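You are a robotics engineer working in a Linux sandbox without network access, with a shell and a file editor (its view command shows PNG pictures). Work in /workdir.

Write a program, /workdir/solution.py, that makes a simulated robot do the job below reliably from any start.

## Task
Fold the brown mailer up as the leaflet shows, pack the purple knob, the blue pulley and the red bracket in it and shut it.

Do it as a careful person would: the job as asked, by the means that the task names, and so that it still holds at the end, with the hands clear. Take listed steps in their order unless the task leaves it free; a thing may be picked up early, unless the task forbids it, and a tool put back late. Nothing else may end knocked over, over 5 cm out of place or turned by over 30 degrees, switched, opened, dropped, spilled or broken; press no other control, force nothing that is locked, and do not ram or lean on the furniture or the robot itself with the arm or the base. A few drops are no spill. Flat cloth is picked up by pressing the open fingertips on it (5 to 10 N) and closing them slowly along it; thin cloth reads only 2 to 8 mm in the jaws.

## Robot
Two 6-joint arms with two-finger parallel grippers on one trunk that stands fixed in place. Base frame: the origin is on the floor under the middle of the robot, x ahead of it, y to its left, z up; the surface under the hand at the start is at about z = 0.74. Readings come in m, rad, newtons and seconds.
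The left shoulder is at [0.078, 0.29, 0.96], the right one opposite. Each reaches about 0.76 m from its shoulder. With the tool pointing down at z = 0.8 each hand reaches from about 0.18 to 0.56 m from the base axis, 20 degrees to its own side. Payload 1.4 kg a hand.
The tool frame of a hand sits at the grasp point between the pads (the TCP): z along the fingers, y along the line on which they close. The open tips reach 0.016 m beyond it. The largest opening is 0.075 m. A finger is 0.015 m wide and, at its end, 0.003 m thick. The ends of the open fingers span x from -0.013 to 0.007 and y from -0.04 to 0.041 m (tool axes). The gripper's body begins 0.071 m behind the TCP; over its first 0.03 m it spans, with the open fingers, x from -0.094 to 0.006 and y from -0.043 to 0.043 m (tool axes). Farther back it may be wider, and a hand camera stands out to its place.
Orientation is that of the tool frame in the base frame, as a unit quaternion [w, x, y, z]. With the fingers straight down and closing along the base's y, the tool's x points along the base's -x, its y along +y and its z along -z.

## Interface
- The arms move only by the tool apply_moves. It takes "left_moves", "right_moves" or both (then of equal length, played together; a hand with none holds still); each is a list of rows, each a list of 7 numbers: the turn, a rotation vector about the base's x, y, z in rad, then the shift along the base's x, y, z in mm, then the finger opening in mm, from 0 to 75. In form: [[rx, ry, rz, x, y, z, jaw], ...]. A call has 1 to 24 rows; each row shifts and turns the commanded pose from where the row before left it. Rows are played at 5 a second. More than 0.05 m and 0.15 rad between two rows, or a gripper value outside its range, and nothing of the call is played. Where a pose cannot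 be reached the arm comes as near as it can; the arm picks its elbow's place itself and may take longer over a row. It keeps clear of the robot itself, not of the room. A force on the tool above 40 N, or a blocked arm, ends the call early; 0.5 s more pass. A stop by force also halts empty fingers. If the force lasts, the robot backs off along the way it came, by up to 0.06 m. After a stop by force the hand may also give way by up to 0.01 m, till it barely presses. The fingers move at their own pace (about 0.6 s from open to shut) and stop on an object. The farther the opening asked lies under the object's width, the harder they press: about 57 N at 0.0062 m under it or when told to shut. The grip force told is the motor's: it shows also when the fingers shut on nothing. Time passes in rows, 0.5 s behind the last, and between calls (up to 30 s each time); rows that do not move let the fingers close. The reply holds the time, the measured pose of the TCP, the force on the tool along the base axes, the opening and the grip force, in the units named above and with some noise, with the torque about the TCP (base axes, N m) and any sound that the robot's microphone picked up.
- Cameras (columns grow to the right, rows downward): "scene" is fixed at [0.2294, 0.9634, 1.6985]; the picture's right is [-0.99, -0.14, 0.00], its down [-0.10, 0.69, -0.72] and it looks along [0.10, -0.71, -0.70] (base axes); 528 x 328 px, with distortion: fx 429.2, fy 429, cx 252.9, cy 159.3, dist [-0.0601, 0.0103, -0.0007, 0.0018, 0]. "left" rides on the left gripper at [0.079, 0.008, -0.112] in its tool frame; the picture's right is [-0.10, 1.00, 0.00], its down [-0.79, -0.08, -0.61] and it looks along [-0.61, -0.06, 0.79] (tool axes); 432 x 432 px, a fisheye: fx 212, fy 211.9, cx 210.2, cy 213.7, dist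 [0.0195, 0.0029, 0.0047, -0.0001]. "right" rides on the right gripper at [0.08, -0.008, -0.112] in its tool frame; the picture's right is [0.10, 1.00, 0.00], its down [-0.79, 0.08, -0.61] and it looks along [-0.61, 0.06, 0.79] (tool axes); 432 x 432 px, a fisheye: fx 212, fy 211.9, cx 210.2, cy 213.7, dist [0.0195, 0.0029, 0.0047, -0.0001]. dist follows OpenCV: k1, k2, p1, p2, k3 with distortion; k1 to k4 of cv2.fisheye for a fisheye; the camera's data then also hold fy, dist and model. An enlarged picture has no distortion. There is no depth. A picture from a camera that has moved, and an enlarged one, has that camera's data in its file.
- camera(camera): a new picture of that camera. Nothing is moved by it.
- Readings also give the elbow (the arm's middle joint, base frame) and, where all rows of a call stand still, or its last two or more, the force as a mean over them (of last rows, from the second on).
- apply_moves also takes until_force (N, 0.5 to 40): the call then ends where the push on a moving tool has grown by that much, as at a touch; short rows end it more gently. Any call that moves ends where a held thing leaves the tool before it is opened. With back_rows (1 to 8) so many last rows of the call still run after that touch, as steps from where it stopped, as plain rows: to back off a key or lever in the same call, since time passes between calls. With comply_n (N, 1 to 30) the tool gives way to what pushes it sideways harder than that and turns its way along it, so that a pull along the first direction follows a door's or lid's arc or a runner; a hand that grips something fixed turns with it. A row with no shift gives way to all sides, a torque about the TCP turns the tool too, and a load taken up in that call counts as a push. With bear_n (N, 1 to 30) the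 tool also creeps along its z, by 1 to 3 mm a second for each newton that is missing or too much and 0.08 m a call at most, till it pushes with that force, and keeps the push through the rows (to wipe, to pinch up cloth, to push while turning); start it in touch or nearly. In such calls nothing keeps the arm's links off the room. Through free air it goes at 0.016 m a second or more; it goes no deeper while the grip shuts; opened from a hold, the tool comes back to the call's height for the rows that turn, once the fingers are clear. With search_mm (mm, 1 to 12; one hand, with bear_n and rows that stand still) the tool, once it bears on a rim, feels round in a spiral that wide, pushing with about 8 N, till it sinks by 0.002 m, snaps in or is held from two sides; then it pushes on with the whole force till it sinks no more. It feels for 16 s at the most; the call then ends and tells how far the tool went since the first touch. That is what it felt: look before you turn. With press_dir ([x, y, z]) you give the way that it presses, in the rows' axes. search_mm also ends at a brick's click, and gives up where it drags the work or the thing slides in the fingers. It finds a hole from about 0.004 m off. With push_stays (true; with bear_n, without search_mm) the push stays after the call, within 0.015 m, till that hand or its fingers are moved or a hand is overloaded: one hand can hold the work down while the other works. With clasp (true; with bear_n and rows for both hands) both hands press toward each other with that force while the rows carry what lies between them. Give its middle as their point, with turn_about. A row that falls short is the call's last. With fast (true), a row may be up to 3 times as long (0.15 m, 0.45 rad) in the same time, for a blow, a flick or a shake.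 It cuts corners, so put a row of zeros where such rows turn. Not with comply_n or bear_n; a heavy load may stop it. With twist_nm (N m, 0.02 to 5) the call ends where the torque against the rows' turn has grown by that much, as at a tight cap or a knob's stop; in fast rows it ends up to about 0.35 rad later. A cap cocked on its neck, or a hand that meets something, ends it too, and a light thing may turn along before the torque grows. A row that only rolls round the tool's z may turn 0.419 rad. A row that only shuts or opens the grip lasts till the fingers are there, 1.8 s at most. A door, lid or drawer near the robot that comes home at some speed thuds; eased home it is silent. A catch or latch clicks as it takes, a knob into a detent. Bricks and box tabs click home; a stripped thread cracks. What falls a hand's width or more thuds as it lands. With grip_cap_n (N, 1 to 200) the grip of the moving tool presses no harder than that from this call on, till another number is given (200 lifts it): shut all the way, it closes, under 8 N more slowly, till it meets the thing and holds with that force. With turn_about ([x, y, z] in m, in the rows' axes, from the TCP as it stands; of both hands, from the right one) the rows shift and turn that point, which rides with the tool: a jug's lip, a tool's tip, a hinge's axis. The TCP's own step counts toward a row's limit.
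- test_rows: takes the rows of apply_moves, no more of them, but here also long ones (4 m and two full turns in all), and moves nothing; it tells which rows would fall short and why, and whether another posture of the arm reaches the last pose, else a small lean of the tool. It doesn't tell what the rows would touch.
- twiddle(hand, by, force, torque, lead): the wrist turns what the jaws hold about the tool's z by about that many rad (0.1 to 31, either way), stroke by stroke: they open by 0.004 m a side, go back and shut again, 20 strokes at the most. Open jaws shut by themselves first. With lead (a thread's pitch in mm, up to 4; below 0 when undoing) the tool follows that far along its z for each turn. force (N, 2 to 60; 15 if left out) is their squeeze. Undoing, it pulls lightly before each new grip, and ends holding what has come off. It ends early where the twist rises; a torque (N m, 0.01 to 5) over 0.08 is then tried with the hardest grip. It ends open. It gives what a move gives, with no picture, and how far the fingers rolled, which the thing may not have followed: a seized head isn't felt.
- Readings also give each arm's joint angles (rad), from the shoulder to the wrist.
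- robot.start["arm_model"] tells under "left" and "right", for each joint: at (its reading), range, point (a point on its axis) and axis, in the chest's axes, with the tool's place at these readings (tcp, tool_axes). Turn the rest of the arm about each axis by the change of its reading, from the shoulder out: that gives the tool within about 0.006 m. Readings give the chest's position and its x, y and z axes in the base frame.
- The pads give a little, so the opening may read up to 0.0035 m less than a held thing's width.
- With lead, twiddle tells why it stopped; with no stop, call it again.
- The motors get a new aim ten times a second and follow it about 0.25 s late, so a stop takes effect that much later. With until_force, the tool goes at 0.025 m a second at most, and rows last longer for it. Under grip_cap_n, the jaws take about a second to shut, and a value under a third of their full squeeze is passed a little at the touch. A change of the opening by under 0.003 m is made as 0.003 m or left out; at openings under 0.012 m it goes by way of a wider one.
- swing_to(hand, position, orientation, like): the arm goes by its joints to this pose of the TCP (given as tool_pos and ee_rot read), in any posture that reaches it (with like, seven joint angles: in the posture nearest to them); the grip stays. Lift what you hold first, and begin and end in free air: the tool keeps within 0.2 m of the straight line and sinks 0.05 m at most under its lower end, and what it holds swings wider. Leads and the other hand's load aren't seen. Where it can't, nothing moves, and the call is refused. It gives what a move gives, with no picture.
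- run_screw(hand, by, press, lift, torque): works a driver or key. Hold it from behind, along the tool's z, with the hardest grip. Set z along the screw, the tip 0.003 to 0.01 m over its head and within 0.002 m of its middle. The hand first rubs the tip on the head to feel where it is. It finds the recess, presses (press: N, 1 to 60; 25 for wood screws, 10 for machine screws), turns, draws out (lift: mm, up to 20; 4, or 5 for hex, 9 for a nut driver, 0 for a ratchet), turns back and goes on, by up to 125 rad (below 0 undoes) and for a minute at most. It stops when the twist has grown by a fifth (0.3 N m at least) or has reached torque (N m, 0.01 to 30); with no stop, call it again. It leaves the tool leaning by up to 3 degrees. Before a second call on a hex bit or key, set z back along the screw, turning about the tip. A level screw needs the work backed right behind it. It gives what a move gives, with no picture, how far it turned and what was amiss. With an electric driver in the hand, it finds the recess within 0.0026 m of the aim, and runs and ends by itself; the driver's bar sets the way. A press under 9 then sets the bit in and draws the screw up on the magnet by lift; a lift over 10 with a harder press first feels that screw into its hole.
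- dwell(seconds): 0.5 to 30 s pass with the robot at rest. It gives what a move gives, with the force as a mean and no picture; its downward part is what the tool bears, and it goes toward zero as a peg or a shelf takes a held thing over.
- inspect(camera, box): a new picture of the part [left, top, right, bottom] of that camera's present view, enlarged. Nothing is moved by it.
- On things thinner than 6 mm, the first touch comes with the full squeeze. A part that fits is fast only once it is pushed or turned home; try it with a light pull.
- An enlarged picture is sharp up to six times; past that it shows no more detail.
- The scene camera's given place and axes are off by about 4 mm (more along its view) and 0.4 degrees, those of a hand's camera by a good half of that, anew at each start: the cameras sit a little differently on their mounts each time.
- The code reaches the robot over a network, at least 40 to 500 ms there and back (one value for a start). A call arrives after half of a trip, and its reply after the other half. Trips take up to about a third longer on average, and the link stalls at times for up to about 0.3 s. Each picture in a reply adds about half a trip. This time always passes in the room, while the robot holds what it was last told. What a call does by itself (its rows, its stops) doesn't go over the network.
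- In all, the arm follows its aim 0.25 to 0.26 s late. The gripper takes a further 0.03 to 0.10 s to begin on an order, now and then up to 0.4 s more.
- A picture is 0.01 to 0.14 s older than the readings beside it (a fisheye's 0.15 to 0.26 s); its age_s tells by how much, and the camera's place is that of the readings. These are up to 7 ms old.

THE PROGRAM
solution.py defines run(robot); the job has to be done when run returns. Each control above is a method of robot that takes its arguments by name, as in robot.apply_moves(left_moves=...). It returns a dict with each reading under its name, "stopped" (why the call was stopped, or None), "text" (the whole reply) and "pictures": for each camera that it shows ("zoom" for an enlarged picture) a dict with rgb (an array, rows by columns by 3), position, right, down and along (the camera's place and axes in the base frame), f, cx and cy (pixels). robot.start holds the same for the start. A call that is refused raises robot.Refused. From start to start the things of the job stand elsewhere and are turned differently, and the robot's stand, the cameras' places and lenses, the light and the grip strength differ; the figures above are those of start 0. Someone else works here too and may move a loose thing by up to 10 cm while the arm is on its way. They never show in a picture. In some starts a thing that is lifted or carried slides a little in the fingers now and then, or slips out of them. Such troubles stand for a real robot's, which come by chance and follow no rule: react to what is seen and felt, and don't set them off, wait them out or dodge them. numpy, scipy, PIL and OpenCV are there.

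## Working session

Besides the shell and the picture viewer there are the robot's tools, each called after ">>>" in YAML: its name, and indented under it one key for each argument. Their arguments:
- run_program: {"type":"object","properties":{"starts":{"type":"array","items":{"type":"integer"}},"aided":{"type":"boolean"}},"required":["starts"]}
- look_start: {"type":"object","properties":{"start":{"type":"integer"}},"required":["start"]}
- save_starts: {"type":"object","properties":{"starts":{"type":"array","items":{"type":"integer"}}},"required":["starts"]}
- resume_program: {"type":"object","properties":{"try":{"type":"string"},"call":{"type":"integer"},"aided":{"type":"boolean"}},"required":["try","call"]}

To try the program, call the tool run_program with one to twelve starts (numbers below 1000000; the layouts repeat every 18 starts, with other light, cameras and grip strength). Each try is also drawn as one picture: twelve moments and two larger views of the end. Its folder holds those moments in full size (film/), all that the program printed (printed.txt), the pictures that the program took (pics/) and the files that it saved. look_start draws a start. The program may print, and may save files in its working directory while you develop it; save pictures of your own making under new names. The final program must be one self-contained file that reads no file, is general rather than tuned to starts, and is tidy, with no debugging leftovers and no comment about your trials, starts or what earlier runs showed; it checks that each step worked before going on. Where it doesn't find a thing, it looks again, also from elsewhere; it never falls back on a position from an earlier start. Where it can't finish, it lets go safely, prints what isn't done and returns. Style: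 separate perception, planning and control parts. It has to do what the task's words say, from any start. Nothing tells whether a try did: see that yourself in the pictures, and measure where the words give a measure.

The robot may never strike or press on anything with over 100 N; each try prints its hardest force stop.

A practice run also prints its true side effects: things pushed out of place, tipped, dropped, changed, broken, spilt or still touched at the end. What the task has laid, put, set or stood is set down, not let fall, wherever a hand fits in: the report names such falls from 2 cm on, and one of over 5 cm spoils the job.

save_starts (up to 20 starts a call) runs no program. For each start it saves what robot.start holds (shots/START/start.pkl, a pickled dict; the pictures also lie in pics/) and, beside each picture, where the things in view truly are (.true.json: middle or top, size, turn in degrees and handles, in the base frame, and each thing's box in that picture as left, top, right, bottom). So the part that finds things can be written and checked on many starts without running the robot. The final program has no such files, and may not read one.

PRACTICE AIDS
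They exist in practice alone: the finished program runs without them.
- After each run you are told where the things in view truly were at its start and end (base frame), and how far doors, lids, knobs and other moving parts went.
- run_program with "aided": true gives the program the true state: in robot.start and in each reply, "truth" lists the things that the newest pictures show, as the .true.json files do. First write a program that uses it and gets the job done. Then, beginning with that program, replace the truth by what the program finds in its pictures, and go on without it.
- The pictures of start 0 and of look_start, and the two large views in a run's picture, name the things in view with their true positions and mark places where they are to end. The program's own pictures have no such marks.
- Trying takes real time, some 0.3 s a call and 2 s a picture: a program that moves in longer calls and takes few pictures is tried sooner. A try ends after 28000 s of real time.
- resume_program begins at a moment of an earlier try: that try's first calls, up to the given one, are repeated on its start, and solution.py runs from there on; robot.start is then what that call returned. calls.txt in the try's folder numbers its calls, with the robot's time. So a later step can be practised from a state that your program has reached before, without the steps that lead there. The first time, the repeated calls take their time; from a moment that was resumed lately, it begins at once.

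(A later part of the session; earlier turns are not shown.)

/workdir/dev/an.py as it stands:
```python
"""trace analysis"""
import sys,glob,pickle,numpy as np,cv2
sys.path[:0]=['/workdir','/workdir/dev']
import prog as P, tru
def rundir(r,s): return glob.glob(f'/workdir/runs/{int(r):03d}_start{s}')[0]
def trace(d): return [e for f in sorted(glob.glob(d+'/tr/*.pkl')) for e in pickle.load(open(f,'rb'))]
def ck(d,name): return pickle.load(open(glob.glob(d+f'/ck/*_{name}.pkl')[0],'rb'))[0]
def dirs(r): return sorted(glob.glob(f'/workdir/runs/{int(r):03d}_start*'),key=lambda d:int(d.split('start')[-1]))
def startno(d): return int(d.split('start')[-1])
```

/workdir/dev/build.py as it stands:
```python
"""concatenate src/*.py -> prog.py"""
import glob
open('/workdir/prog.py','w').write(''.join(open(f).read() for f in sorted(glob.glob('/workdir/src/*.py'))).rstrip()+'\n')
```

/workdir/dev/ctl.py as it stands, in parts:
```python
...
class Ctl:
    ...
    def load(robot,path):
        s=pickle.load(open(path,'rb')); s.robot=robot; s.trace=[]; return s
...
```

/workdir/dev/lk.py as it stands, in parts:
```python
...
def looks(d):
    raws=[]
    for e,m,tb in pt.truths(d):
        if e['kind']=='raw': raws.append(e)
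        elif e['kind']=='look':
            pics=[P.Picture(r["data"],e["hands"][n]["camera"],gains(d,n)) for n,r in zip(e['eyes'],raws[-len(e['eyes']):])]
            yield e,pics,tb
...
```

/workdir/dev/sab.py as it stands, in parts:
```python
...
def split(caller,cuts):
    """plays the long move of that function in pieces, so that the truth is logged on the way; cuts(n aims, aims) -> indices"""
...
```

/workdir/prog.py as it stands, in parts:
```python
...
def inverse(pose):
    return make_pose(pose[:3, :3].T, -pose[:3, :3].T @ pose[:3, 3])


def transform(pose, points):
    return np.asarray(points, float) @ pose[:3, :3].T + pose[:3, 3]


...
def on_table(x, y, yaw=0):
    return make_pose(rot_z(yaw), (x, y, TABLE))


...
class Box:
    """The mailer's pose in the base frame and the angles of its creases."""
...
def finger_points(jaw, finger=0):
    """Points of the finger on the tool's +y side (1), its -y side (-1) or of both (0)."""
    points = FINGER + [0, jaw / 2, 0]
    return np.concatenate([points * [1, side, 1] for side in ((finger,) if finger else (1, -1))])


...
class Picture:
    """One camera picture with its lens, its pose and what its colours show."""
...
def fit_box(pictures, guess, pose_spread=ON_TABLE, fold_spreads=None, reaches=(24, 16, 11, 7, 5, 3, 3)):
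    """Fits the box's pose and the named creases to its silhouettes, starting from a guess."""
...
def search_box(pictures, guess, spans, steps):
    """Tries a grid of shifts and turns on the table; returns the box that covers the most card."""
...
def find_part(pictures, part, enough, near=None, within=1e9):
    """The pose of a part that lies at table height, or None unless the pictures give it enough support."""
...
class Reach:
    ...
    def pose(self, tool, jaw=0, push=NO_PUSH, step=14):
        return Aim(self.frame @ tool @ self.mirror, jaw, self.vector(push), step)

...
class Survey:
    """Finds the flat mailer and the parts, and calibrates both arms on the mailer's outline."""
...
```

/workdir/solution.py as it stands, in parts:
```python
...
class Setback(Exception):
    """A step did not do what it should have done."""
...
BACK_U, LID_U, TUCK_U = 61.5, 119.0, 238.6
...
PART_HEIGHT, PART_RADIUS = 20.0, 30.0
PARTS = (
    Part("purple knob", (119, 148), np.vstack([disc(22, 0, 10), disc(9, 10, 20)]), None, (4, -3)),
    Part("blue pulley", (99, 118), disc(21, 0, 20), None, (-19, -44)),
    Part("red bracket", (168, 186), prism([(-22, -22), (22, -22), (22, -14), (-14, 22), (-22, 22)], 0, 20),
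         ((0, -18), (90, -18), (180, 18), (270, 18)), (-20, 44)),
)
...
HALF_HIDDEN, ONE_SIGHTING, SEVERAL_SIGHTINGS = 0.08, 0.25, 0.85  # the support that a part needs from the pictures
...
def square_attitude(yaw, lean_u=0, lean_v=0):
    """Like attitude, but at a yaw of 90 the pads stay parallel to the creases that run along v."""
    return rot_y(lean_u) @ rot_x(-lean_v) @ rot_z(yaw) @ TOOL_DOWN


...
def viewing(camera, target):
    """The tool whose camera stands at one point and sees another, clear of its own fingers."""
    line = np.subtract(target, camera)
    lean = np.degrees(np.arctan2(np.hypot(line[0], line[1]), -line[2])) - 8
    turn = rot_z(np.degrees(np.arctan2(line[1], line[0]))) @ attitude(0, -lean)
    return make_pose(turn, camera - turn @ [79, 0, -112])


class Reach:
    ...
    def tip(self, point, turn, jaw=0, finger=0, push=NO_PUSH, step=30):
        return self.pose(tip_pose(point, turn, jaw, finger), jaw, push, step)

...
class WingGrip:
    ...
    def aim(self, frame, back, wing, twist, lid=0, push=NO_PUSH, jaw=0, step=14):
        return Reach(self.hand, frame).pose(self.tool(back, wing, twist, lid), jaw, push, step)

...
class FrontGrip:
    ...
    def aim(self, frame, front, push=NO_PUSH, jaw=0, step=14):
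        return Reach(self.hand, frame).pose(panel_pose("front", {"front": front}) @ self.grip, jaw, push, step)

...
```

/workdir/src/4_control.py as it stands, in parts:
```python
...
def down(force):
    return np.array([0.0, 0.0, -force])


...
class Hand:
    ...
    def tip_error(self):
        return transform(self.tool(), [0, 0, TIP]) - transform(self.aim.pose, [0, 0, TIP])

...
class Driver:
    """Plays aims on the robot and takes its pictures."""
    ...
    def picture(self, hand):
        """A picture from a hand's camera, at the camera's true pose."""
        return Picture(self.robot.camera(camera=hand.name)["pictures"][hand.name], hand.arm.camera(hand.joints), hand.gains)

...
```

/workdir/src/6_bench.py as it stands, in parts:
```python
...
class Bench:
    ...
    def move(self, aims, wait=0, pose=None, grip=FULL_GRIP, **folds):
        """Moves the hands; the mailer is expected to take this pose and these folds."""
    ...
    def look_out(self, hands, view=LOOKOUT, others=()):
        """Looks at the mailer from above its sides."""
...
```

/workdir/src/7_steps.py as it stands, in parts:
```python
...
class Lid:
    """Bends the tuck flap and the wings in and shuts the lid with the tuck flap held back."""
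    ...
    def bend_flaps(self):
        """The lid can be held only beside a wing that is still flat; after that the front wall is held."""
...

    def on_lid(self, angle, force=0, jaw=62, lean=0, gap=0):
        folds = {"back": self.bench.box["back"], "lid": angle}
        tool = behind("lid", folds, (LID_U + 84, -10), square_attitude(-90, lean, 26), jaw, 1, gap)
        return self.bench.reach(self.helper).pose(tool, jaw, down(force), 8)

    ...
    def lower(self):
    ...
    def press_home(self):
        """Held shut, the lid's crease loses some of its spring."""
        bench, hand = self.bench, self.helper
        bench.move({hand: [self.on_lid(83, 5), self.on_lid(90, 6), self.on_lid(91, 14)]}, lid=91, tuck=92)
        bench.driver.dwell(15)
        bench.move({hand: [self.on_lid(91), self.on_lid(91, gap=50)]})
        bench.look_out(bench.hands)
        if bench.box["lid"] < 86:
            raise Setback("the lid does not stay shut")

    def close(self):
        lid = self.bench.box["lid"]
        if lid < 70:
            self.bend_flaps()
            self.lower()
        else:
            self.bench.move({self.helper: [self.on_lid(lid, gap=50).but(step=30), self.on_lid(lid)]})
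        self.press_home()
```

```bash
cd /workdir; cat src/6_bench.py; sed -n '80,112p' src/2_models.py; grep -n "def find_part" -A42 src/3_perception.py; sed -n '421,453p' src/7_steps.py
```

```text
# ======================================================================================
# The bench: looking and moving with a belief of where things are
# ======================================================================================

LOOKOUT = viewing((-110, 260, 260), (20, 0, 80))
PAST_WING = viewing((-120, 50, 300), (30, 75, 90))
ONE_CARD = (1.3, 4.0)
DOUBLE_WALL = (6.5, 10.5)
A_PART = (12, 49)


class Bench:
    """The robot at its work, and what it believes of the mailer and the parts."""

    def __init__(self, robot):
        self.driver = Driver(robot)
        self.hands = self.driver.hands
        self.box = Box(on_table(325, 50))
        self.parts = {}
        self.mat = TableMap()
        self.unsure, self.settled, self.farthest = set(), set(), {}

    def other(self, hand):
        return self.hands[hand.side > 0]

    def reach(self, hand):
        return Reach(hand, self.box.pose)

    def move(self, aims, wait=0, pose=None, grip=FULL_GRIP, **folds):
        """Moves the hands; the mailer is expected to take this pose and these folds."""
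        self.unsure.update(folds)
        try:
            self.driver.move(aims, wait, grip)
        except Setback:
            if pose is not None:
                self.expect(blend(self.box.pose, pose, self.driver.progress))
            raise
        self.expect(pose, **folds)

    def expect(self, pose=None, **folds):
        self.box = Box(self.box.pose if pose is None else pose, {**self.box.folds, **folds})
        self.unsure.update(folds)
        self.farthest.update({crease: max(angle, self.farthest.get(crease, 0)) for crease, angle in folds.items()})

    def settle(self, **folds):
        """These creases are locked and need no more looking at."""
        self.expect(**folds)
        self.settled.update(folds)

    def confirm_hold(self, hand, thing, widths):
        if not widths[0] < hand.width < widths[1]:
            raise Setback(f"the {hand.name} hand missed the {thing}: it closed to {hand.width:.1f} mm")
        hand.hold = Hold(thing, hand.width, hand.tool()[2, 3] if thing in self.parts else None)

    def release(self, hand, jaw=30, distance=60):
        hand.hold = None
        opened = hand.aim.eased().but(jaw=jaw)
        self.move({hand: [hand.aim.eased(), opened, opened, opened.backed_off(distance)]})

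    def withdraw(self):
        """Lowers what the hands hold to the table, lets go and draws both hands back."""
        def drop(hand):
            if hand.hold is None:
                return 0
            if hand.hold.height:
                return hand.aim.pose[2, 3] - hand.hold.height
            return min(transform(self.box.pose, (u, 0, 0))[2] for u in (-BACK_U, BACK_U)) - TABLE

        def way_out(hand):
            back = hand.aim.backed_off(70)
            return back if self.driver.is_clear(hand, [back]) else back.but(pose=shift(z=70) @ hand.aim.pose)

        lowered = {hand: Aim(shift(z=-max(0, drop(hand))) @ hand.aim.pose, hand.aim.jaw, step=10) for hand in self.hands}
        opened = {hand: aim.but(jaw=np.clip(hand.width + 12, 30, 75)) for hand, aim in lowered.items()}
        holders = [hand for hand in self.hands if hand.hold]
        for hand in holders:
            hand.hold = None
        for group in ([hand for hand in self.hands if hand not in holders], holders):
            if group:
                self.move({hand: [lowered[hand], opened[hand]] for hand in group}, wait=1)
                self.move({hand: [way_out(hand)] for hand in group})

    def come_forward(self, hand):
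        """A hand that is behind the raised lid goes round its wing."""
        reach = Reach(hand, laid_flat(self.box.pose))
        u, v, z = reach.local(hand.aim.pose)[:3, 3]
        if u > 30 and self.box["back"] > 25:
            aside = reach.beside(hand.aim, (0, max(0, 270 - v), max(0, 150 - z)))
            self.move({hand: [aside, reach.beside(beside_box(hand, self.box.pose, aside.jaw), (0, 25, 45))]})

    def take_stock(self):
        """With no hand on it, the card may have sprung back by over a third, and slid."""
        loose = [crease for crease in self.farthest if crease not in self.settled]
        self.expect(**{crease: min(self.box[crease], 90) for crease in loose})
        sprung = self.box.folded(**{crease: min(self.box[crease], max(0.62 * (self.farthest[crease] - 11), 0)) for crease in loose})
        for hand in self.hands:
            self.come_forward(hand)
        self.look_out(self.hands, others=[sprung, sprung.placed(sprung.pose @ shift(x=22))])

    def sees(self, hands, spread=ON_TABLE, others=()):
        """Takes pictures from where these hands are; tells whether the mailer fits them, from the belief or from other guesses."""
        pictures = [self.driver.picture(hand) for hand in hands]
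        guesses = [box.placed(laid_flat(box.pose)) if spread == ON_TABLE else box for box in (self.box, *others)]
        held = {"front" for hand in self.hands if hand.hold and hand.hold.thing == "front wall"}
        creases = [crease for crease in PANELS if crease in self.box.folds and crease not in self.settled | held]
        sighting = max((refit_box(pictures, guess, spread, creases, [crease for crease in creases if crease in self.unsure])
                        for guess in guesses), key=merit_of)
        if not convincing(sighting):
            return False
        self.box, self.unsure = sighting.box, set()
        if spread == ON_TABLE:
            self.box = self.box.placed(laid_flat(self.box.pose))
        return True

    def look(self, hands, spread=ON_TABLE, others=()):
        if not self.sees(hands, spread, others):
            raise Setback("the mailer is not to be made out")

    def look_out(self, hands, view=LOOKOUT, others=()):
        """Looks at the mailer from above its sides."""
        self.move({hand: [Reach(hand, within_reach(self.box.pose)).pose(view, hand.aim.jaw, step=40)] for hand in hands}, wait=1)
        for hand in hands:
            if hand.astray or np.linalg.norm(hand.tip_error()) > 8:
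                self.driver.restate(hand)
        self.look(hands, others=others)


class Survey:
    """Finds the flat mailer and the parts, and calibrates both arms on the mailer's outline."""

    # The TCP's place over the mailer and the tool's attitude.
    VIEWS = (((20, 120, 120), (-10, 0, 25)), ((10, 135, 110), (-90, -10, 0)), ((30, 135, 130), (-60, -8, 44)),
             ((20, 120, 130), (-30, 8, 0)), ((50, 130, 135), (0, -25, 6)), ((20, 170, 160), (80, 0, 45)))
    FIRST_REACHES = (28, 24, 20, 16, 11, 7, 5, 3, 3)

    def __init__(self, bench):
        self.bench = bench
        self.pictures = []

    def calibrate(self):
        bench, driver = self.bench, self.bench.driver
        self.find_blank()
        centre = self.centre_of_views()
        for hand in bench.hands:
            hand.arm.sightings.clear()
        self.pictures, misses = [], {}
        bench.move({hand: [Reach(hand, centre).pose(make_pose(TOOL_DOWN, (0, 170, 210)), 75, step=40)] for hand in bench.hands})
        for place, angles in self.VIEWS:
            view = make_pose(attitude(*angles), place)
            bench.move({hand: [Reach(hand, centre).pose(view, 75, step=40)] for hand in bench.hands}, wait=2)
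            for hand in bench.hands:
                picture = driver.picture(hand)
                seen = self.sight_blank(picture, (60, 60, 16))
                if seen:
                    picture.pose = bench.box.pose @ inverse(seen.pose) @ picture.pose
                    misses[hand] = hand.learn(picture.pose)
                    self.pictures.append(picture)
        for hand in bench.hands:
            if len(misses.get(hand, [])) > 4 and misses[hand].max() > 6:
                misses[hand] = hand.arm.forget_worst()
            if len(misses.get(hand, [])) < 4 or misses[hand].max() > 6:
                raise Setback("the pictures of the flat mailer disagree")
        for picture in self.pictures:
            bench.mat.mark_bare_mat(picture)
        for polygon in OUTLINE.polygons(bench.box):
            bench.mat.mark_hull(polygon, grow=1)

    def centre_of_views(self):
        """Where both arms will work, as far as the mailer is still seen well from there."""
        middle = self.bench.box.pose[:2, 3] + (30, 0)
        offset = np.clip(middle, (330, -60), (405, 100)) - middle
        return on_table(*middle + offset / max(1, np.linalg.norm(offset) / 90))

    def sight_blank(self, picture, spans):
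        """The flat mailer where a hand's picture shows it, or None."""
        for searched in (False, True):
            guess = search_box([picture], self.bench.box, spans, (30, 30, 16)) if searched else self.bench.box
            sighting = fit_box([picture], guess, UNCALIBRATED, reaches=self.FIRST_REACHES)
            if sighting.hits >= 75 and sighting.agreement >= 0.72:
                return sighting.box
        return None

    def find_blank(self):
        """The scene camera places the mailer best, where a hand's camera bears it out."""
        bench, spans = self.bench, (150, 300, 48)
        bench.box = Box(on_table(325, 50))
        scene = bench.driver.scene_picture()
        from_scene = fit_box([scene], search_box([scene], bench.box, spans, (30, 30, 16)), reaches=(12, 8, 5, 3, 3))
        from_hand = next(filter(None, (self.sight_blank(bench.driver.picture(hand), spans) for hand in bench.hands)), None)
        if convincing(from_scene) and (not from_hand or np.linalg.norm((from_hand.pose - from_scene.box.pose)[:3, 3]) < 70):
            bench.box = Box(laid_flat(from_scene.box.pose))
        elif from_hand:
            bench.box = Box(laid_flat(from_hand.pose))
        else:
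            raise Setback("the flat mailer is not in sight")

    def find_parts(self):
        for part in PARTS:
            pose = find_part(self.pictures, part, SEVERAL_SIGHTINGS)
            self.bench.parts[part.name] = self.search_part(part) if pose is None else pose
            self.bench.mat.mark_hull(transform(self.bench.parts[part.name], part.hull), grow=2)

    def search_part(self, part):
        """Looks over the table from one place after another."""
        bench, pictures = self.bench, []
        for hand in bench.hands:
            bench.come_forward(hand)
        for x, y, yaw in ((330, 230, 0), (330, 330, 40), (300, 200, -50), (260, 330, 70)):
            bench.move({hand: [Reach(hand, on_table(0, 0)).pose(make_pose(attitude(yaw), (x, y, 250)), 75, step=40)]
                        for hand in bench.hands})
            pictures += [bench.driver.picture(hand) for hand in bench.hands]
            pose = find_part(pictures, part, SEVERAL_SIGHTINGS)
            if pose is not None:
                return pose
        raise Setback(f"the {part.name} is not in sight")




def prism(outline, low, high):
    return np.array([(x, y, z) for x, y in outline for z in (low, high)], float)


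def disc(radius, low, high):
    return prism([(radius * cosd(a), radius * sind(a)) for a in range(0, 360, 20)], low, high)


# hues: the part's range on a circle of 180; hull: its corners as it lies on the table;
# grips: the tool's turns about the part at which the pads meet parallel faces, each with the distance
# ahead of the part's middle (None: any turn, at the middle); slot: its place in the box.
Part = namedtuple("Part", "name hues hull grips slot")
PART_HEIGHT, PART_RADIUS = 20.0, 30.0
PARTS = (
    Part("purple knob", (119, 148), np.vstack([disc(22, 0, 10), disc(9, 10, 20)]), None, (4, -3)),
    Part("blue pulley", (99, 118), disc(21, 0, 20), None, (-19, -44)),
    Part("red bracket", (168, 186), prism([(-22, -22), (22, -22), (22, -14), (-14, 22), (-22, 22)], 0, 20),
         ((0, -18), (90, -18), (180, 18), (270, 18)), (-20, 44)),
)

TIP = 16.0
TOOL_DOWN = np.diag([-1.0, 1.0, -1.0])


def make_finger():
    """Points on the faces of one finger in tool axes; y = 0 is its pad."""
    stations = [-41, -30, -20, -10, 0, 8, 16]
    depths = np.arange(16, -41, -2.0)
    backs = np.interp(depths, stations, [-70, -52, -42, -32, -23, -15, -7])
    thicknesses = np.interp(depths, stations, [22, 18, 13, 9, 5.5, 4, 2.5])
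    return np.array([(x, y, z) for z, back, thickness in zip(depths, backs, thicknesses)
309:def find_part(pictures, part, enough, near=None, within=1e9):
310-    """The pose of a part that lies at table height, or None unless the pictures give it enough support."""
311-    views = [(picture, picture.blobs(part, near)) for picture in pictures]
312-    yaws = (0,) if part.grips is None else range(0, 360, 40)
313-
314-    def cost(guess):
315-        return -sum(part_support(picture, blobs, part, on_table(*guess)) for picture, blobs in views)
316-
317-    places = [picture.on_plane(blob.mean(0), TABLE + PART_HEIGHT / 2) for picture, blobs in views for blob in blobs]
318-    places = [place[:2] for place in places if place is not None and 120 < place[0] < 720 and abs(place[1]) < 680]
319-    places = [place for place in places if near is None or np.linalg.norm(place - near[:2]) < within]
320-    if not places:
321-        return None
322-    place = min(places, key=lambda spot: cost((*spot, 0)))
323-    fits = []
324-    for yaw in yaws:
325-        first = np.r_[place, yaw]
326-        simplex = np.vstack([first, first + np.diag([6, 6, 15])])
327-        fits.append(minimize(cost, first, method="Nelder-Mead", options={"initial_simplex": simplex, "xatol": 0.3, "fatol": 1e-3}))
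328-    best = min(fits, key=lambda fit: fit.fun)
329-    return on_table(*best.x) if -best.fun > enough else None
330-
331-
332-class TableMap:
333-    """A marked area of the table."""
334-
335-    CELL = 10.0
336-    ORIGIN = np.array([100.0, -800.0])
337-    CELLS = ORIGIN + CELL * np.stack(np.meshgrid(np.arange(75), np.arange(161), indexing="ij"), -1)
338-
339-    def __init__(self):
340-        self.marked = np.zeros(self.CELLS.shape[:2], bool)
341-
342-    def mark_bare_mat(self, picture):
343-        points = np.concatenate([self.CELLS, np.full((*self.marked.shape, 1), TABLE)], -1)
344-        steep = unit(picture.pose[:3, 3] - points)[..., 2] > 0.3
345-        self.marked |= steep & (picture.sample(picture.mat, picture.project(points)) > 0.7)
346-
347-    def mark_hull(self, points, grow=0):
348-        cells = np.int32(np.round((np.asarray(points)[:, :2] - self.ORIGIN) / self.CELL))
349-        mask = cv2.fillConvexPoly(np.zeros(self.marked.shape, np.uint8), cv2.convexHull(cells[:, ::-1].copy()), 1)
350-        self.marked |= cv2.dilate(mask, np.ones((2 * grow + 1, 2 * grow + 1), np.uint8)) > 0
351-
def take_front_wall(bench, hand, v):
    grip, pose, front = FrontGrip(hand, v), bench.box.pose, bench.box["front"]
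    astride = grip.aim(pose, front, jaw=40)
    off = astride.backed_off(60, 30)
    bench.move({hand: [bench.reach(hand).beside(off, (0, 130, 40)), off, astride]})
    bench.move({hand: [astride.but(jaw=12), astride.but(jaw=0), astride.but(jaw=0), grip.aim(pose, front, down(10))]}, wait=2)
    bench.confirm_hold(hand, "front wall", ONE_CARD)


def take_side_wall(bench, hand):
    reach, turn = bench.reach(hand), attitude(0, -28)
    astride = reach.tip((-5, WALL_V, 24), turn, 40, step=14)
    bench.move({hand: [reach.tip((-40, 110, 130), turn, 40), reach.tip((-25, WALL_V, 85), turn, 40), astride,
                       astride.but(jaw=15), reach.tip((-5, WALL_V, 24), turn)]}, wait=3)
    bench.confirm_hold(hand, "side wall", DOUBLE_WALL)


def slide_by_wall(bench, hand, place):
    """Slides the box by its finished wall on this hand's side, and keeps it pressed down there."""
    helper = bench.other(hand)
    if not hand.hold:
        bench.look_out([hand])
        take_side_wall(bench, hand)
    if helper.hold:
        bench.release(helper, 36, 60)
    start, grip = bench.box.pose, inverse(bench.box.pose) @ hand.aim.pose
    lookout = Reach(helper, start).pose(LOOKOUT, helper.aim.jaw, step=40)
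    bench.move({helper: [lookout]})
    way = [shift(z=3) @ start, shift(z=3) @ place, place]
    bench.move({hand: [Aim(pose @ grip, step=16) for pose in way] + [Aim(place @ grip, push=down(10))],
                helper: [Reach(helper, place).pose(LOOKOUT, helper.aim.jaw, step=16)]}, pose=place)
    bench.look([helper])
```

```bash
cd /workdir; cat dev/lk.py | head -30; grep -n "HALF_HIDDEN\|ONE_SIGHTING\|^BACK_U\|^WING_V\|WALL_V *[,=]\|^UNCALIB\|^ON_TABLE" src/[1-5]*.py | head; grep -n "def part_support" -A22 src/3_perception.py; grep -n "def blobs" -A16 src/3_perception.py; grep -n "class Picture" -A22 src/3_perception.py; grep -n "def picture" -A12 src/4_control.py;  ls -d runs/*/ck/*_pack.pkl | tail -40 | tr '\n' ' '
```

```text
"""overlay of looks: lk.py RUN:START:CALL ... (yellow = belief, magenta = truth put in the belief's frame)"""
import sys; sys.path.insert(0,'/workdir/dev')
import an,tru,pt,numpy as np; P=an.P
import glob,pickle,functools
@functools.lru_cache(None)
def gains(d,n):
    job=pickle.load(open(sorted(glob.glob(d+"/ck/*.pkl"))[0],"rb"))[0]; return getattr(job.bench.hands[n=="right"],"gains",1.0)
def looks(d):
    raws=[]
    for e,m,tb in pt.truths(d):
        if e['kind']=='raw': raws.append(e)
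        elif e['kind']=='look':
            pics=[P.Picture(r["data"],e["hands"][n]["camera"],gains(d,n)) for n,r in zip(e['eyes'],raws[-len(e['eyes']):])]
            yield e,pics,tb
if __name__=='__main__':
    ims=[]
    for a in sys.argv[1:]:
        r,s,c=map(int,a.split(':'))
        for e,pics,tb in looks(an.rundir(r,s)):
            if e['call']==c:
                bel=P.Box(*e['box'])
                for p in pics: ims.append(tru.overlay(P,p,[bel],2,a)[400:864,150:750])
    tru.sheet(ims,min(len(ims),3))
src/2_models.py:6:BACK_U, LID_U, TUCK_U = 61.5, 119.0, 238.6
src/2_models.py:7:WALL_V, WING_V, INNER_V = 95.0, 87.0, 163.0
src/2_models.py:31:        "back_ear": ("back", WALL_V, ear),
src/2_models.py:32:        "front_ear": ("front", WALL_V, [(-u - 0.3, v) for u, v in ear[::-1]]),
src/3_perception.py:9:HALF_HIDDEN, ONE_SIGHTING, SEVERAL_SIGHTINGS = 0.08, 0.25, 0.85  # the support that a part needs from the pictures
src/3_perception.py:155:ON_TABLE = (12, 12, 1, 0.6, 0.6, 5)
src/3_perception.py:158:UNCALIBRATED = (80, 80, 60, 10, 10, 15)
298:def part_support(picture, blobs, part, pose):
299-    """How well a picture bears out a part at this pose: up to 1, and below 0 where the patch is a larger thing's."""
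300-    model = cv2.convexHull(picture.project(transform(pose, part.hull)).astype(np.float32)).reshape(-1, 2)
301-    area = cv2.contourArea(model)
302-    shared = [(cv2.intersectConvexConvex(model, blob)[0], cv2.contourArea(blob)) for blob in blobs]
303-    common, own = max([pair for pair in shared if pair[0] <= area * 1.01], default=(0, 0))
304-    if common <= 0:
305-        return 0.0
306-    return -0.6 * common / area if own > 1.6 * area else (common / (area + own - common)) ** 2
307-
308-
309-def find_part(pictures, part, enough, near=None, within=1e9):
310-    """The pose of a part that lies at table height, or None unless the pictures give it enough support."""
311-    views = [(picture, picture.blobs(part, near)) for picture in pictures]
312-    yaws = (0,) if part.grips is None else range(0, 360, 40)
313-
314-    def cost(guess):
315-        return -sum(part_support(picture, blobs, part, on_table(*guess)) for picture, blobs in views)
316-
317-    places = [picture.on_plane(blob.mean(0), TABLE + PART_HEIGHT / 2) for picture, blobs in views for blob in blobs]
318-    places = [place[:2] for place in places if place is not None and 120 < place[0] < 720 and abs(place[1]) < 680]
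319-    places = [place for place in places if near is None or np.linalg.norm(place - near[:2]) < within]
320-    if not places:
107:    def blobs(self, part, expected=None):
108-        """The convex hulls of the patches that have a part's colour and lie on the mat, on card or where it is expected."""
109-        def on_ground(hull):
110-            rim = np.linspace(hull, np.roll(hull, 1, 0), 4).reshape(-1, 2)
111-            return self.sample(ground, (rim + 5 * unit(rim - rim.mean(0)))[None]).mean() > 0.4
112-
113-        def in_place(hull):
114-            return expected is not None and cv2.pointPolygonTest(hull, self.project(expected).tolist(), True) > -3
115-
116-        ground = np.maximum(self.mat, self.card)
117-        shades = [self.coloured(*part.hues, saturation) * ramp(self.value, *values) for saturation, values in PART_SHADES]
118-        mask = cv2.erode(np.uint8(np.max(shades, 0) > 0.5), cv2.getStructuringElement(cv2.MORPH_CROSS, (3, 3)))
119-        contours, _ = cv2.findContours(mask, cv2.RETR_EXTERNAL, cv2.CHAIN_APPROX_SIMPLE)
120-        hulls = [cv2.convexHull(contour).reshape(-1, 2).astype(np.float32) for contour in contours]
121-        return [hull for hull in hulls if cv2.contourArea(hull) > 15 and (on_ground(hull) or in_place(hull))]
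122-
123-
39:class Picture:
40-    """One camera picture with its lens, its pose and what its colours show."""
41-
42-    def __init__(self, data, pose=None, gains=1.0):
43-        self.pose = given_pose(data) if pose is None else pose
44-        self.focal = np.array([data["f"], data["fy"]])
45-        self.centre = np.array([data["cx"], data["cy"]])
46-        self.distortion = np.array(data["dist"], float)
47-        self.fisheye = data["model"] == "fisheye"
48-        self.rgb = balanced(cv2.GaussianBlur(data["rgb"].astype(np.float32), (0, 0), 0.7), gains)
49-        hue, self.saturation, self.value = cv2.split(cv2.cvtColor(self.rgb, cv2.COLOR_RGB2HSV))
50-        self.hue = hue / 2
51-        glaring_card = self.coloured(10, 33, 0.13) * ramp(self.value, 240, 252)
52-        self.card = np.maximum(self.coloured(7, 26, 0.24) * ramp(self.value, 28, 40), glaring_card)
53-        self.mat = self.coloured(38, 92, 0.14) * ramp(self.value, 18, 28)
54-        pale = ramp(self.saturation, 0.22, 0.17) * ramp(self.value / self.exposure(), 115, 135) * (1 - glaring_card)
55-        self.background = np.maximum(self.mat, pale)
56-        self.evidence = cv2.resize(self.card - self.background, None, fx=0.25, fy=0.25, interpolation=cv2.INTER_AREA)
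57-
58-    def coloured(self, low, high, saturation):
59-        away = np.abs((self.hue - (low + high) / 2 + 90) % 180 - 90) - (high - low) / 2
60-        return ramp(away, 2, -2) * ramp(self.saturation, saturation - 0.03, saturation + 0.03)
61-
196:    def picture(self, hand):
197-        """A picture from a hand's camera, at the camera's true pose."""
198-        return Picture(self.robot.camera(camera=hand.name)["pictures"][hand.name], hand.arm.camera(hand.joints), hand.gains)
199-
200-    def scene_picture(self):
201-        return Picture(self.robot.camera(camera="scene")["pictures"]["scene"])
202-
203-    @staticmethod
204-    def _paths(aims, wait):
205-        counts = {hand: [start.rows_to(goal) for start, goal in zip([hand.aim] + goals, goals)]
206-                  for hand, goals in aims.items()}
207-        if len({len(goals) for goals in aims.values()}) == 1:
208-            counts = dict.fromkeys(aims, np.max(list(counts.values()), 0))
runs/081_start628812/ck/0388_pack.pkl runs/081_start660019/ck/0369_pack.pkl runs/081_start986244/ck/0413_pack.pkl runs/083_start200/ck/0403_pack.pkl runs/083_start201/ck/0375_pack.pkl runs/083_start203/ck/0388_pack.pkl runs/083_start205/ck/0392_pack.pkl runs/083_start210/ck/0376_pack.pkl runs/083_start213/ck/0427_pack.pkl runs/083_start215/ck/0371_pack.pkl runs/083_start400620/ck/0373_pack.pkl runs/083_start536523/ck/0429_pack.pkl runs/083_start986244/ck/0385_pack.pkl runs/084_start200/ck/0385_pack.pkl runs/084_start201/ck/0371_pack.pkl runs/084_start202/ck/0367_pack.pkl runs/084_start209/ck/0385_pack.pkl runs/084_start213/ck/0485_pack.pkl runs/084_start215/ck/0367_pack.pkl runs/084_start281749/ck/0403_pack.pkl runs/084_start438927/ck/0422_pack.pkl runs/084_start495030/ck/0376_pack.pkl runs/084_start536523/ck/0484_pack.pkl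 runs/085_start128148/ck/0386_pack.pkl runs/085_start206/ck/0465_pack.pkl runs/085_start207/ck/0422_pack.pkl runs/085_start228378/ck/0370_pack.pkl runs/085_start237240/ck/0388_pack.pkl runs/085_start264308/ck/0395_pack.pkl runs/085_start380314/ck/0400_pack.pkl runs/085_start545883/ck/0407_pack.pkl runs/085_start727347/ck/0377_pack.pkl runs/085_start829081/ck/0387_pack.pkl runs/085_start918809/ck/0369_pack.pkl runs/085_start969251/ck/0388_pack.pkl runs/088_start301/ck/0454_pack.pkl runs/088_start302/ck/0473_pack.pkl runs/088_start304/ck/0484_pack.pkl runs/088_start305/ck/0475_pack.pkl runs/088_start306/ck/0437_pack.pkl 
```

```bash
cd /workdir; cat > dev/wall103.py <<'E'
import sys,glob,numpy as np; sys.path.insert(0,'/workdir/dev')
import an,lk; P=an.P
from multiprocessing import Pool
def one(d):
    try: L=list(lk.looks(d))
    except Exception as e: return None
    end=[x for x in L if x[0]['tag'].startswith('press_home')]; pre=[x for x in L if x[0]['tag'].startswith('bend_flaps')]
    if not end or not pre: return None
    e,pics,tb=pre[-1]; box=P.Box(*e['box']); out=[]
    for part in P.PARTS:
        s=P.find_part(pics,part,P.HALF_HIDDEN,box.pose[:3,3],110)
        if s is None: out.append('   none   '); continue
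        h=P.transform(P.inverse(box.pose)@s,part.hull); out.append(f"u{h[:,0].min():4.0f} v{abs(h[:,1]).max():3.0f}")
    b=P.Box(*end[-1][0]['box'])
    return d.split('/')[-1],len(pics),' | '.join(out),f"lid {b['lid']:.1f} back {b['back']:.1f}"
if __name__=='__main__':
    D=[d.rsplit('/ck',1)[0] for d in sorted(glob.glob('/workdir/runs/*/ck/*_shut.pkl'))][-44:]
    for r in Pool(2).imap(one,D):
        if r: print(*r,flush=True)
E
timeout 100 python3 dev/wall103.py
```

```text
076_start281749 2 u -16 v 27 | u -39 v 70 | u -43 v 75 lid 86.6 back 89.0
076_start334011 2 u -21 v 25 | u -43 v 67 | u -22 v 82 lid 88.6 back 89.0
076_start352130 2 u -10 v 26 | u -37 v 60 | u -36 v 80 lid 88.4 back 89.0
076_start357327 2 u -23 v 26 | u -39 v 70 | u -42 v 69 lid 88.5 back 89.0
076_start438927 2 u -22 v 31 | u -39 v 50 | u -45 v 68 lid 89.1 back 89.0
076_start461440 2 u -22 v 26 | u -40 v 63 | u -23 v 73 lid 88.2 back 89.0
076_start495030 2 u -19 v 24 | u -40 v 62 | u -23 v 77 lid 88.5 back 89.0
076_start518722 2 u -18 v 27 | u -38 v 71 | u -23 v 75 lid 88.7 back 89.0
076_start548295 2 u -19 v 36 | u -32 v 50 | u -43 v 66 lid 88.6 back 89.0
076_start64049 2 u -15 v 33 | u -40 v 66 | u -41 v 83 lid 87.1 back 89.0
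076_start889613 2 u -15 v 38 | u -47 v 64 | u -44 v 69 lid 87.5 back 89.0
077_start281749 2 u -16 v 27 | u -39 v 70 | u -43 v 75 lid 85.7 back 89.0
081_start189854 2 u  -2 v 37 | u -43 v 65 | u -19 v 75 lid 88.5 back 89.0
081_start22273 2 u -14 v 25 | u -38 v 70 | u -40 v 74 lid 89.4 back 89.0
081_start455041 2 u -21 v 31 | u -44 v 67 | u -39 v 75 lid 88.7 back 89.0
081_start533036 2 u -17 v 26 | u -38 v 65 | u -43 v 77 lid 87.3 back 89.0
081_start566752 2 u -21 v 24 | u -42 v 64 | u -34 v 75 lid 87.9 back 89.0
081_start628812 2 u -15 v 41 | u -37 v 69 | u -28 v 82 lid 88.5 back 89.0
081_start660019 2 u -19 v 22 | u -40 v 67 | u -43 v 74 lid 87.3 back 89.0
084_start495030 2 u -22 v 23 | u -44 v 66 | u -20 v 91 lid 88.6 back 89.0
085_start128148 2 u -15 v 32 | u -38 v 67 | u -42 v 75 lid 88.5 back 89.0
085_start206 2 u -12 v 33 | u -40 v 66 | u -10 v 39 lid 86.2 back 89.0
085_start207 2 u -21 v 36 | u -39 v 72 | u -48 v 71 lid 89.1 back 89.0
085_start228378 2 u -19 v 23 | u -40 v 61 | u -23 v 79 lid 89.2 back 89.0
085_start237240 2 u -19 v 29 | u -39 v 67 | u -18 v 74 lid 88.6 back 89.0
085_start264308 2 u -20 v 27 | u -46 v 63 | u -40 v 40 lid 88.7 back 89.0
085_start380314 2 u -20 v 24 | u -42 v 67 | u -23 v 69 lid 88.7 back 89.0
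085_start545883 2 u -13 v 23 | u -38 v 43 | u -32 v 53 lid 88.3 back 89.0
085_start727347 2 u -20 v 25 | u -42 v 61 | u -32 v 47 lid 88.6 back 89.0
085_start829081 2 u -24 v 27 | u -41 v 62 | u -37 v 74 lid 88.3 back 89.0
085_start918809 2 u -16 v 24 | u -44 v 64 | u -38 v 75 lid 88.4 back 89.0
085_start969251 2 u -12 v 25 | u -41 v 64 | u -37 v 54 lid 88.4 back 89.0
088_start301 2 u -13 v 24 | u -38 v 70 | u -27 v 69 lid 88.6 back 89.0
```

```bash
cd /workdir; grep -n "def tip_error" -A8 src/4_control.py; grep -n "def is_off_aim" -A6 src/4_control.py; cat > dev/press104.py <<'E'
import sys,glob,json,pickle,numpy as np; sys.path.insert(0,'/workdir/dev')
import an,pt; P=an.P
from PIL import Image
def one(d):
    T=[e for f in sorted(glob.glob(d+'/tr/*.pkl'))[-1:] for e in pickle.load(open(f,'rb'))]
    M=[e for e in T if e['kind']=='move' and e['tag'].startswith('press_home')]
    if not M: return
    e=M[0]; h=e['hands'][e['moved'][0]]
    err=P.transform(h['tool'],P.PAD_MIDDLE)-P.transform(h['aim'],P.PAD_MIDDLE)
    low=P.transform(h['tool'],np.vstack([P.finger_points(h['width'],s) for s in (1,-1)]))[:,2].min()-P.TABLE
    print(d.split('/')[-1],np.round(err,1),round(low,1))
for d in [d.rsplit('/ck',1)[0] for d in sorted(glob.glob('/workdir/runs/*/ck/*_shut.pkl'))][-44:]: one(d)
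job=an.ck(an.rundir(85,128148),'shut'); 
pre=[e for f in sorted(glob.glob(an.rundir(85,128148)+'/tr/*.pkl'))[-1:] for e in pickle.load(open(f,'rb')) if e['kind']=='look' and e['tag'].startswith('bend_flaps')][-1]
for names in (('505_left','506_right'),('555_left','556_right')):
    pics=[]; box=P.Box(P.on_table(369,53,3),{**pre['box'][1],**({'wing_r':0} if names[0][1]=='0' else {})})
    for n in names:
        f='/workdir/runs/100_start543885/pics/'+n; data=json.load(open(f+'.json')); data['rgb']=np.array(Image.open(f+'.png').convert('RGB'))
        p=P.Picture(data); s=P.fit_box([p],P.search_box([p],box,(60,60,16),(15,15,8)),P.UNCALIBRATED,reaches=P.Survey.FIRST_REACHES); p.pose=box.pose@P.inverse(s.box.pose)@p.pose; pics.append(p); print(n,s.hits,round(s.agreement,2))
    for part in P.PARTS:
        s=P.find_part(pics,part,P.HALF_HIDDEN,box.pose[:3,3],110)
        print(part.name,s is not None and np.round(P.transform(P.inverse(box.pose)@s,part.hull).min(0)))
E
timeout 100 python3 dev/press104.py
```

```text
97:    def tip_error(self):
98-        return transform(self.tool(), [0, 0, TIP]) - transform(self.aim.pose, [0, 0, TIP])
99-
100-    def is_off_aim(self):
101-        """Whether the fingertips are caught, or have missed what they were to push on."""
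102-        return np.linalg.norm(self.tip_error()) > 16
103-
104-    def learn(self, camera_pose):
105-        misses = self.arm.learn(self.joints, camera_pose)
100:    def is_off_aim(self):
101-        """Whether the fingertips are caught, or have missed what they were to push on."""
102-        return np.linalg.norm(self.tip_error()) > 16
103-
104-    def learn(self, camera_pose):
105-        misses = self.arm.learn(self.joints, camera_pose)
106-        self.aim = self.aim.but(pose=self.arm.tool(self.order.joints))
076_start281749 [ 7.9 -4.5 -3.7] 55.3
076_start334011 [ 3.   4.4 -4.5] 55.3
076_start352130 [ 2.9  6.2 -5.1] 54.8
076_start357327 [ 7.1 -5.1 -3.5] 55.3
076_start438927 [-2.4  8.8 -4.8] 55.7
076_start461440 [-1.3  6.6 -4.2] 55.8
076_start495030 [-0.8  7.6 -5.4] 54.9
076_start518722 [ 3.2 -8.  -6.6] 52.9
076_start548295 [ 0.6  3.8 -5.3] 54.9
076_start64049 [ 1.8  7.3 -6.8] 52.9
076_start889613 [ 4.2 -4.3 -3.4] 56.2
077_start281749 [ 6.6 -3.6 -3.6] 55.4
081_start189854 [-0.3  7.3 -8. ] 52.3
081_start22273 [-1.7 -8.8 -6.5] 53.4
081_start455041 [ 2.9  6.7 -5.3] 54.2
081_start533036 [ 3.1  8.5 -6.7] 52.7
081_start566752 [ 0.2  7.9 -6.7] 53.5
081_start628812 [ -0.5 -11.8  -6.6] 53.5
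081_start660019 [ 7.6 -4.3 -5. ] 53.8
084_start495030 [ 3.2  7.6 -6. ] 53.9
085_start128148 [ 2.7  7.3 -6.4] 53.4
085_start206 [-0.7  7.7 -6.6] 53.5
085_start207 [ 8.  -3.4 -2.9] 56.2
085_start228378 [-0.6  6.1 -5.8] 54.3
085_start237240 [ 2.  -7.7 -6.3] 53.5
085_start264308 [-1.   6.6 -4.6] 55.4
085_start380314 [-1.9  6.  -4.5] 55.4
085_start545883 [-3.4  7.6 -5. ] 55.5
085_start727347 [ 0.6  4.2 -4.4] 55.5
085_start829081 [ 2.7  5.1 -4.8] 54.7
085_start918809 [ 4.5 -5.3 -3.4] 56.3
085_start969251 [ 1.4  7.2 -5.7] 54.1
088_start301 [10.3 -2.5 -4.1] 54.6
505_left 242 0.92
506_right 134 0.67
purple knob [-19. -42.   0.]
blue pulley [-39. -41.   0.]
red bracket [-42.  34.   0.]
555_left 210 0.85
556_right 132 0.72
purple knob [-51. -18.   0.]
blue pulley [ -41. -100.    0.]
red bracket [-41.  42.   0.]
```

```bash
cd /workdir; python3 - <<'E'
import sys; sys.path.insert(0,'/workdir/dev'); from ed import sub
sub('6_bench.py','''ONE_CARD = ''','''ALONG_FRONT = viewing((-66, 260, 260), (-66, 0, 60))
ONE_CARD = ''')
sub('7_steps.py','''    def on_lid(self, angle''','''    def part_at_front(self):
        """The place in the box of a part that has slid to the front wall, or None."""
        bench = self.bench
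        bench.move({hand: [bench.reach(hand).pose(ALONG_FRONT, hand.aim.jaw, step=40)] for hand in bench.hands}, wait=1)
        pictures = [bench.driver.picture(hand) for hand in bench.hands]
        for part in PARTS:
            seen = find_part(pictures, part, HALF_HIDDEN, bench.box.pose[:3, 3], 110)
            if seen is not None:
                hull = transform(inverse(bench.box.pose) @ seen, part.hull)
                if hull[:, 0].min() < 8 - BACK_U and hull[:, 0].mean() > -BACK_U:
                    return hull.mean(0)
        return None

    def draw_back(self, place):
        """Presses the fingertips on a part's top and draws it toward the middle of the floor."""
        hand = self.bench.hands[int(place[1] < 0)]
        u, v, reach = max(place[0], -36), min(abs(place[1]), 60), self.bench.reach(hand)
        steep, leaning = square_attitude(-90, -8, 22), square_attitude(-90, -16, 22)
        way_in = [reach.tip((-70, 150, 110), leaning), reach.tip((-48, v, 82), leaning), reach.tip((u, v, 45), leaning, step=14)]
        drawing = [reach.tip((u, v, PART_HEIGHT), steep, step=6), reach.tip((u, v, PART_HEIGHT), steep, push=down(5)),
                   reach.tip((-12, v, PART_HEIGHT), leaning, push=(2, 0, -5), step=4), reach.tip((-14, v, 36), leaning, step=8)]
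        self.bench.move({hand: way_in + drawing + way_in[::-1]})

    def clear_front(self):
        """The tuck flap has to go down along the front wall as far as the floor."""
        for _ in range(4):
            place = self.part_at_front()
            if place is not None:
                self.draw_back(place)
            self.bench.look_out(self.bench.hands)
            if place is None:
                return

    def on_lid(self, angle''')
sub('7_steps.py','''        bench.driver.dwell(15)
''','''        bench.driver.dwell(15)
        is_home = hand.tip_error()[2] < 0
''')
sub('7_steps.py','''        if bench.box["lid"] < 86:
            raise Setback("the lid does not stay shut")
''','''        if not is_home:
            raise Setback("the lid does not go all the way down")
        if bench.box["lid"] < 86:
            raise Setback("the lid does not stay shut")
''')
sub('7_steps.py','''            self.bend_flaps()
            self.lower()
''','''            self.bend_flaps()
            self.clear_front()
            self.lower()
''')
E
python3 dev/build.py; grep -n "def dwell" -A5 src/4_control.py
cat > dev/stub104.py <<'E'
import sys; sys.path[:0]=['/workdir','/workdir/dev']
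CLEAR=True
def run(robot):
    import har, numpy as np; P=har.P
    def truth(b,tag):
        T=har.S['truth']; T=T if isinstance(T,dict) else {t['name']:t for t in T}
        f=T.get('brown mailer')
        out={n:np.round(P.transform(P.inverse(P.on_table(1000*f['centre'][0],1000*f['centre'][1],f['yaw']+90)),1000*np.array(T[n]['centre']))) for n in ('purple knob','blue pulley','red bracket') if n in T and f}
        print(tag,f and (f['centre'],f['yaw']),out)
    bf,paf,cf=P.Lid.bend_flaps,P.Lid.part_at_front,P.Lid.clear_front
    def inject(s):
        bf(s); b=s.bench
        try: truth(b,'before')
        except Exception as e: print('truth',repr(e))
        pics=[b.driver.picture(h) for h in b.hands]
        for part in (P.PARTS[0],P.PARTS[2]) if CLEAR else P.PARTS[:2]:
            seen=P.find_part(pics,part,P.HALF_HIDDEN,b.box.pose[:3,3],110); u,v,_=P.transform(P.inverse(b.box.pose)@seen,part.hull).mean(0)
            h=b.hands[int(v<0)]; r=b.reach(h); v=abs(v); st,le=P.square_attitude(-90,-8,22),P.square_attitude(-90,-18,22)
            w=[r.tip((-70,150,110),le),r.tip((-48,v,82),le),r.tip((-30,v,45),le,step=14)]
            b.move({h:w+[r.tip((u,v,30),le,step=10),r.tip((u,v,20),le,step=6),r.tip((u,v,20),le,push=P.down(5)),r.tip((-42,v,20),st,push=(-2,0,-5),step=4),r.tip((-38,v,36),st,step=8)]+w[::-1]})
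            b.look_out(b.hands)
    def part_at_front(s):
        p=paf(s); print('at front',p)
        try: truth(s.bench,'now')
        except Exception as e: print('truth',repr(e))
        return p
    P.Lid.bend_flaps,P.Lid.part_at_front=inject,part_at_front
    if not CLEAR: P.Lid.clear_front=lambda s: print('seen',s.part_at_front()) or s.bench.look_out(s.bench.hands)
    dw=P.Driver.dwell
    def dwell(d,sec):
        dw(d,sec)
        if sec==15: print('tip errors',[np.round(h.tip_error(),1) for h in d.hands])
    P.Driver.dwell=dwell
    har.go(robot,ck='085_start128148/ck/0386_pack.pkl',attempts=2)
E
cp dev/stub104.py solution.py
```

```text
183:    def dwell(self, seconds):
184-        self._read(self.robot.dwell(seconds=seconds))
185-        self._check_holds()
186-
187-    def restate(self, hand):
188-        """After a stop the robot's command is known only roughly; a swing to it, in free air, sets it exactly."""
```

>>> resume_program:
  try: "085_start128148"
  call: 386
  aided: true

```text
start 128148: the program ran to its end; ended at 827 s after 155 calls; force stops 0; side effects: none; picture: runs/101_start128148/film.png
truly, at the start (base frame, m): brown mailer middle [0.303, 0.069, 0.741], turned -89.0 degrees; purple knob middle [0.469, 0.276, 0.75], turned -79.0 degrees; brown mailer inside top [0.307, 0.069, 0.743], turned -89.0 degrees; blue pulley middle [0.396, -0.212, 0.75], turned -71.0 degrees; red bracket middle [0.497, -0.188, 0.75], turned -152.0 degrees; brown mailer right inner wall middle [0.304, -0.123, 0.741], turned to 0.0 degrees (shut 90.0, open 0.0); brown mailer right wall top middle [0.304, -0.091, 0.741], turned to 0.0 degrees (shut 90.0, open 0.0); brown mailer right back ear middle [0.393, -0.053, 0.741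], turned to 0.0 degrees (shut 90.0, open 0.0); crank middle [0.406, -0.31, 0.766], turned 90.0 degrees; brown mailer right outer wall middle [0.304, -0.059, 0.741], turned to 0.0 degrees (shut 90.0, open 0.0); spool pinion middle [0.476, -0.296, 0.774], turned -90.0 degrees; brown mailer left outer wall middle [0.302, 0.196, 0.741], turned to 0.0 degrees (shut 90.0, open 0.0); brown mailer left wall top middle [0.301, 0.229, 0.741], turned to 0.0 degrees (shut 90.0, open 0.0); brown mailer right lid wing middle [0.484, -0.038, 0.741], turned to 0.0 degrees (shut 90.0, open 0.0); brown mailer left front ear middle [0.212, 0.19, 0.741], turned to -0.0 degrees (shut 90.0, open 0.0); brown mailer left back ear middle [0.391, 0.192, 0.741], turned to 0.0 degrees (shut 90.0, open 0.0)
truly, at the end (base frame, m): brown mailer left wall top middle [0.328, 0.124, 0.8], turned to 80.7 degrees (shut 90.0, open 0.0); brown mailer right wall top middle [0.324, -0.066, 0.8], turned to 82.1 degrees (shut 90.0, open 0.0); brown mailer left lid wing middle [0.327, 0.116, 0.776], turned to 90.0 degrees (shut 90.0, open 0.0); brown mailer left inner wall middle [0.328, 0.12, 0.772], turned to 98.5 degrees (shut 90.0, open 0.0); brown mailer left outer wall middle [0.328, 0.127, 0.771], turned to 89.6 degrees (shut 90.0, open 0.0); brown mailer right lid wing middle [0.324, -0.057, 0.776], turned to 92.7 degrees (shut 90.0, open 0.0); brown mailer right outer wall middle [0.324, -0.07, 0.771], turned to 89.6 degrees (shut 90.0, open 0.0); brown mailer right inner wall middle [0.324, -0.062, 0.772], turned to 97.1 degrees (shut 90.0, open 0.0); brown mailer lid middle [0.326, 0.029, 0.797], turned to 91.1 degrees (shut 90.0, open 0.0); brown mailer front wall middle [0.264, 0.03, 0.77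], turned to 89.3 degrees (shut 90.0, open 0.0); brown mailer tuck flap middle [0.267, 0.03, 0.769], turned to 88.4 degrees (shut 90.0, open 0.0); brown mailer back wall middle [0.387, 0.028, 0.771], turned to 91.1 degrees (shut 90.0, open 0.0); crank middle [0.406, -0.31, 0.766], turned 90.0 degrees; spool pinion middle [0.476, -0.296, 0.774], turned -90.0 degrees; crank gear middle [0.476, -0.366, 0.783], turned -90.0 degrees; red hex driver middle [0.535, 0.434, 0.818], turned -90.0 degrees
truly, parts that move: brown mailer right inner wall turns from 90 (shut) to 0 (open) degrees: 0 at the start, 0 to 111.6 on the way, 97.1 at the end; brown mailer right wall top turns from 90 (shut) to 0 (open) degrees: 0 at the start, 0 to 98.6 on the way, 82.1 at the end; brown mailer right back ear turns from 90 (shut) to 0 (open) degrees: 0 at the start, -43.2 to 153.4 on the way, 89.6 at the end; brown mailer right outer wall turns from 90 (shut) to 0 (open) degrees: 0 at the start, 0 to 90.4 on the way, 89.6 at the end; brown mailer left outer wall turns from 90 (shut) to 0 (open) degrees: 0 at the start, 0 to 90.3 on the way, 89.6 at the end; brown mailer left wall top turns from 90 (shut) to 0 (open) degrees: 0 at the start, 0 to 98.1 on the way, 80.7 at the end; brown mailer right lid wing turns from 90 (shut) to 0 (open) degrees: 0 at the start, -19.8 to 157.2 on the way, 92.7 at the end; brown mailer left front ear turns from 90 (shut) to 0 (open) degrees: -0 at the start, -0 to 159.9 on the way, 89.5 at the end
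before ([0.354, 0.031, 0.741], -87.0) {'purple knob': array([ 7., -8., 13.]), 'blue pulley': array([-19., -46.,  13.]), 'red bracket': array([-28.,  46.,  13.])}
at front [-33.31033711  53.79141559  10.        ]
now ([0.328, 0.027, 0.741], -91.0) {'purple knob': array([ 8., -8., 13.]), 'blue pulley': array([-21., -59.,  13.]), 'red bracket': array([-38.,  45.,  13.])}
at front None
now ([0.328, 0.027, 0.741], -91.0) {'purple knob': array([ 8., -8., 13.]), 'blue pulley': array([-21., -59.,  13.]), 'red bracket': array([-28.,  59.,  13.])}
tip errors [array([ 2.2,  6.3, -6.3]), array([-4. ,  0. ,  0.8])]
t 826.1 calls 541 cpu 9
```

```bash
cd /workdir; cp dev/candidate_100.py solution.py; cat runs/101_*/printed.txt | cut -c1-300; ls runs/101_*/pics | tail -30 | tr '\n' ' '
```

```text
before ([0.354, 0.031, 0.741], -87.0) {'purple knob': array([ 7., -8., 13.]), 'blue pulley': array([-19., -46.,  13.]), 'red bracket': array([-28.,  46.,  13.])}
at front [-33.31033711  53.79141559  10.        ]
now ([0.328, 0.027, 0.741], -91.0) {'purple knob': array([ 8., -8., 13.]), 'blue pulley': array([-21., -59.,  13.]), 'red bracket': array([-38.,  45.,  13.])}
at front None
now ([0.328, 0.027, 0.741], -91.0) {'purple knob': array([ 8., -8., 13.]), 'blue pulley': array([-21., -59.,  13.]), 'red bracket': array([-28.,  59.,  13.])}
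tip errors [array([ 2.2,  6.3, -6.3]), array([-4. ,  0. ,  0.8])]
t 826.1 calls 541 cpu 9
535_right.json 535_right.png 542_left.json 542_left.png 543_right.json 543_right.png 550_left.json 550_left.png 551_right.json 551_right.png 554_left.json 554_left.png 555_right.json 555_right.png 563_left.json 563_left.png 564_right.json 564_right.png 567_left.json 567_left.png 568_right.json 568_right.png 571_left.json 571_left.png 572_right.json 572_right.png 592_left.json 592_left.png 593_right.json 593_right.png 
```

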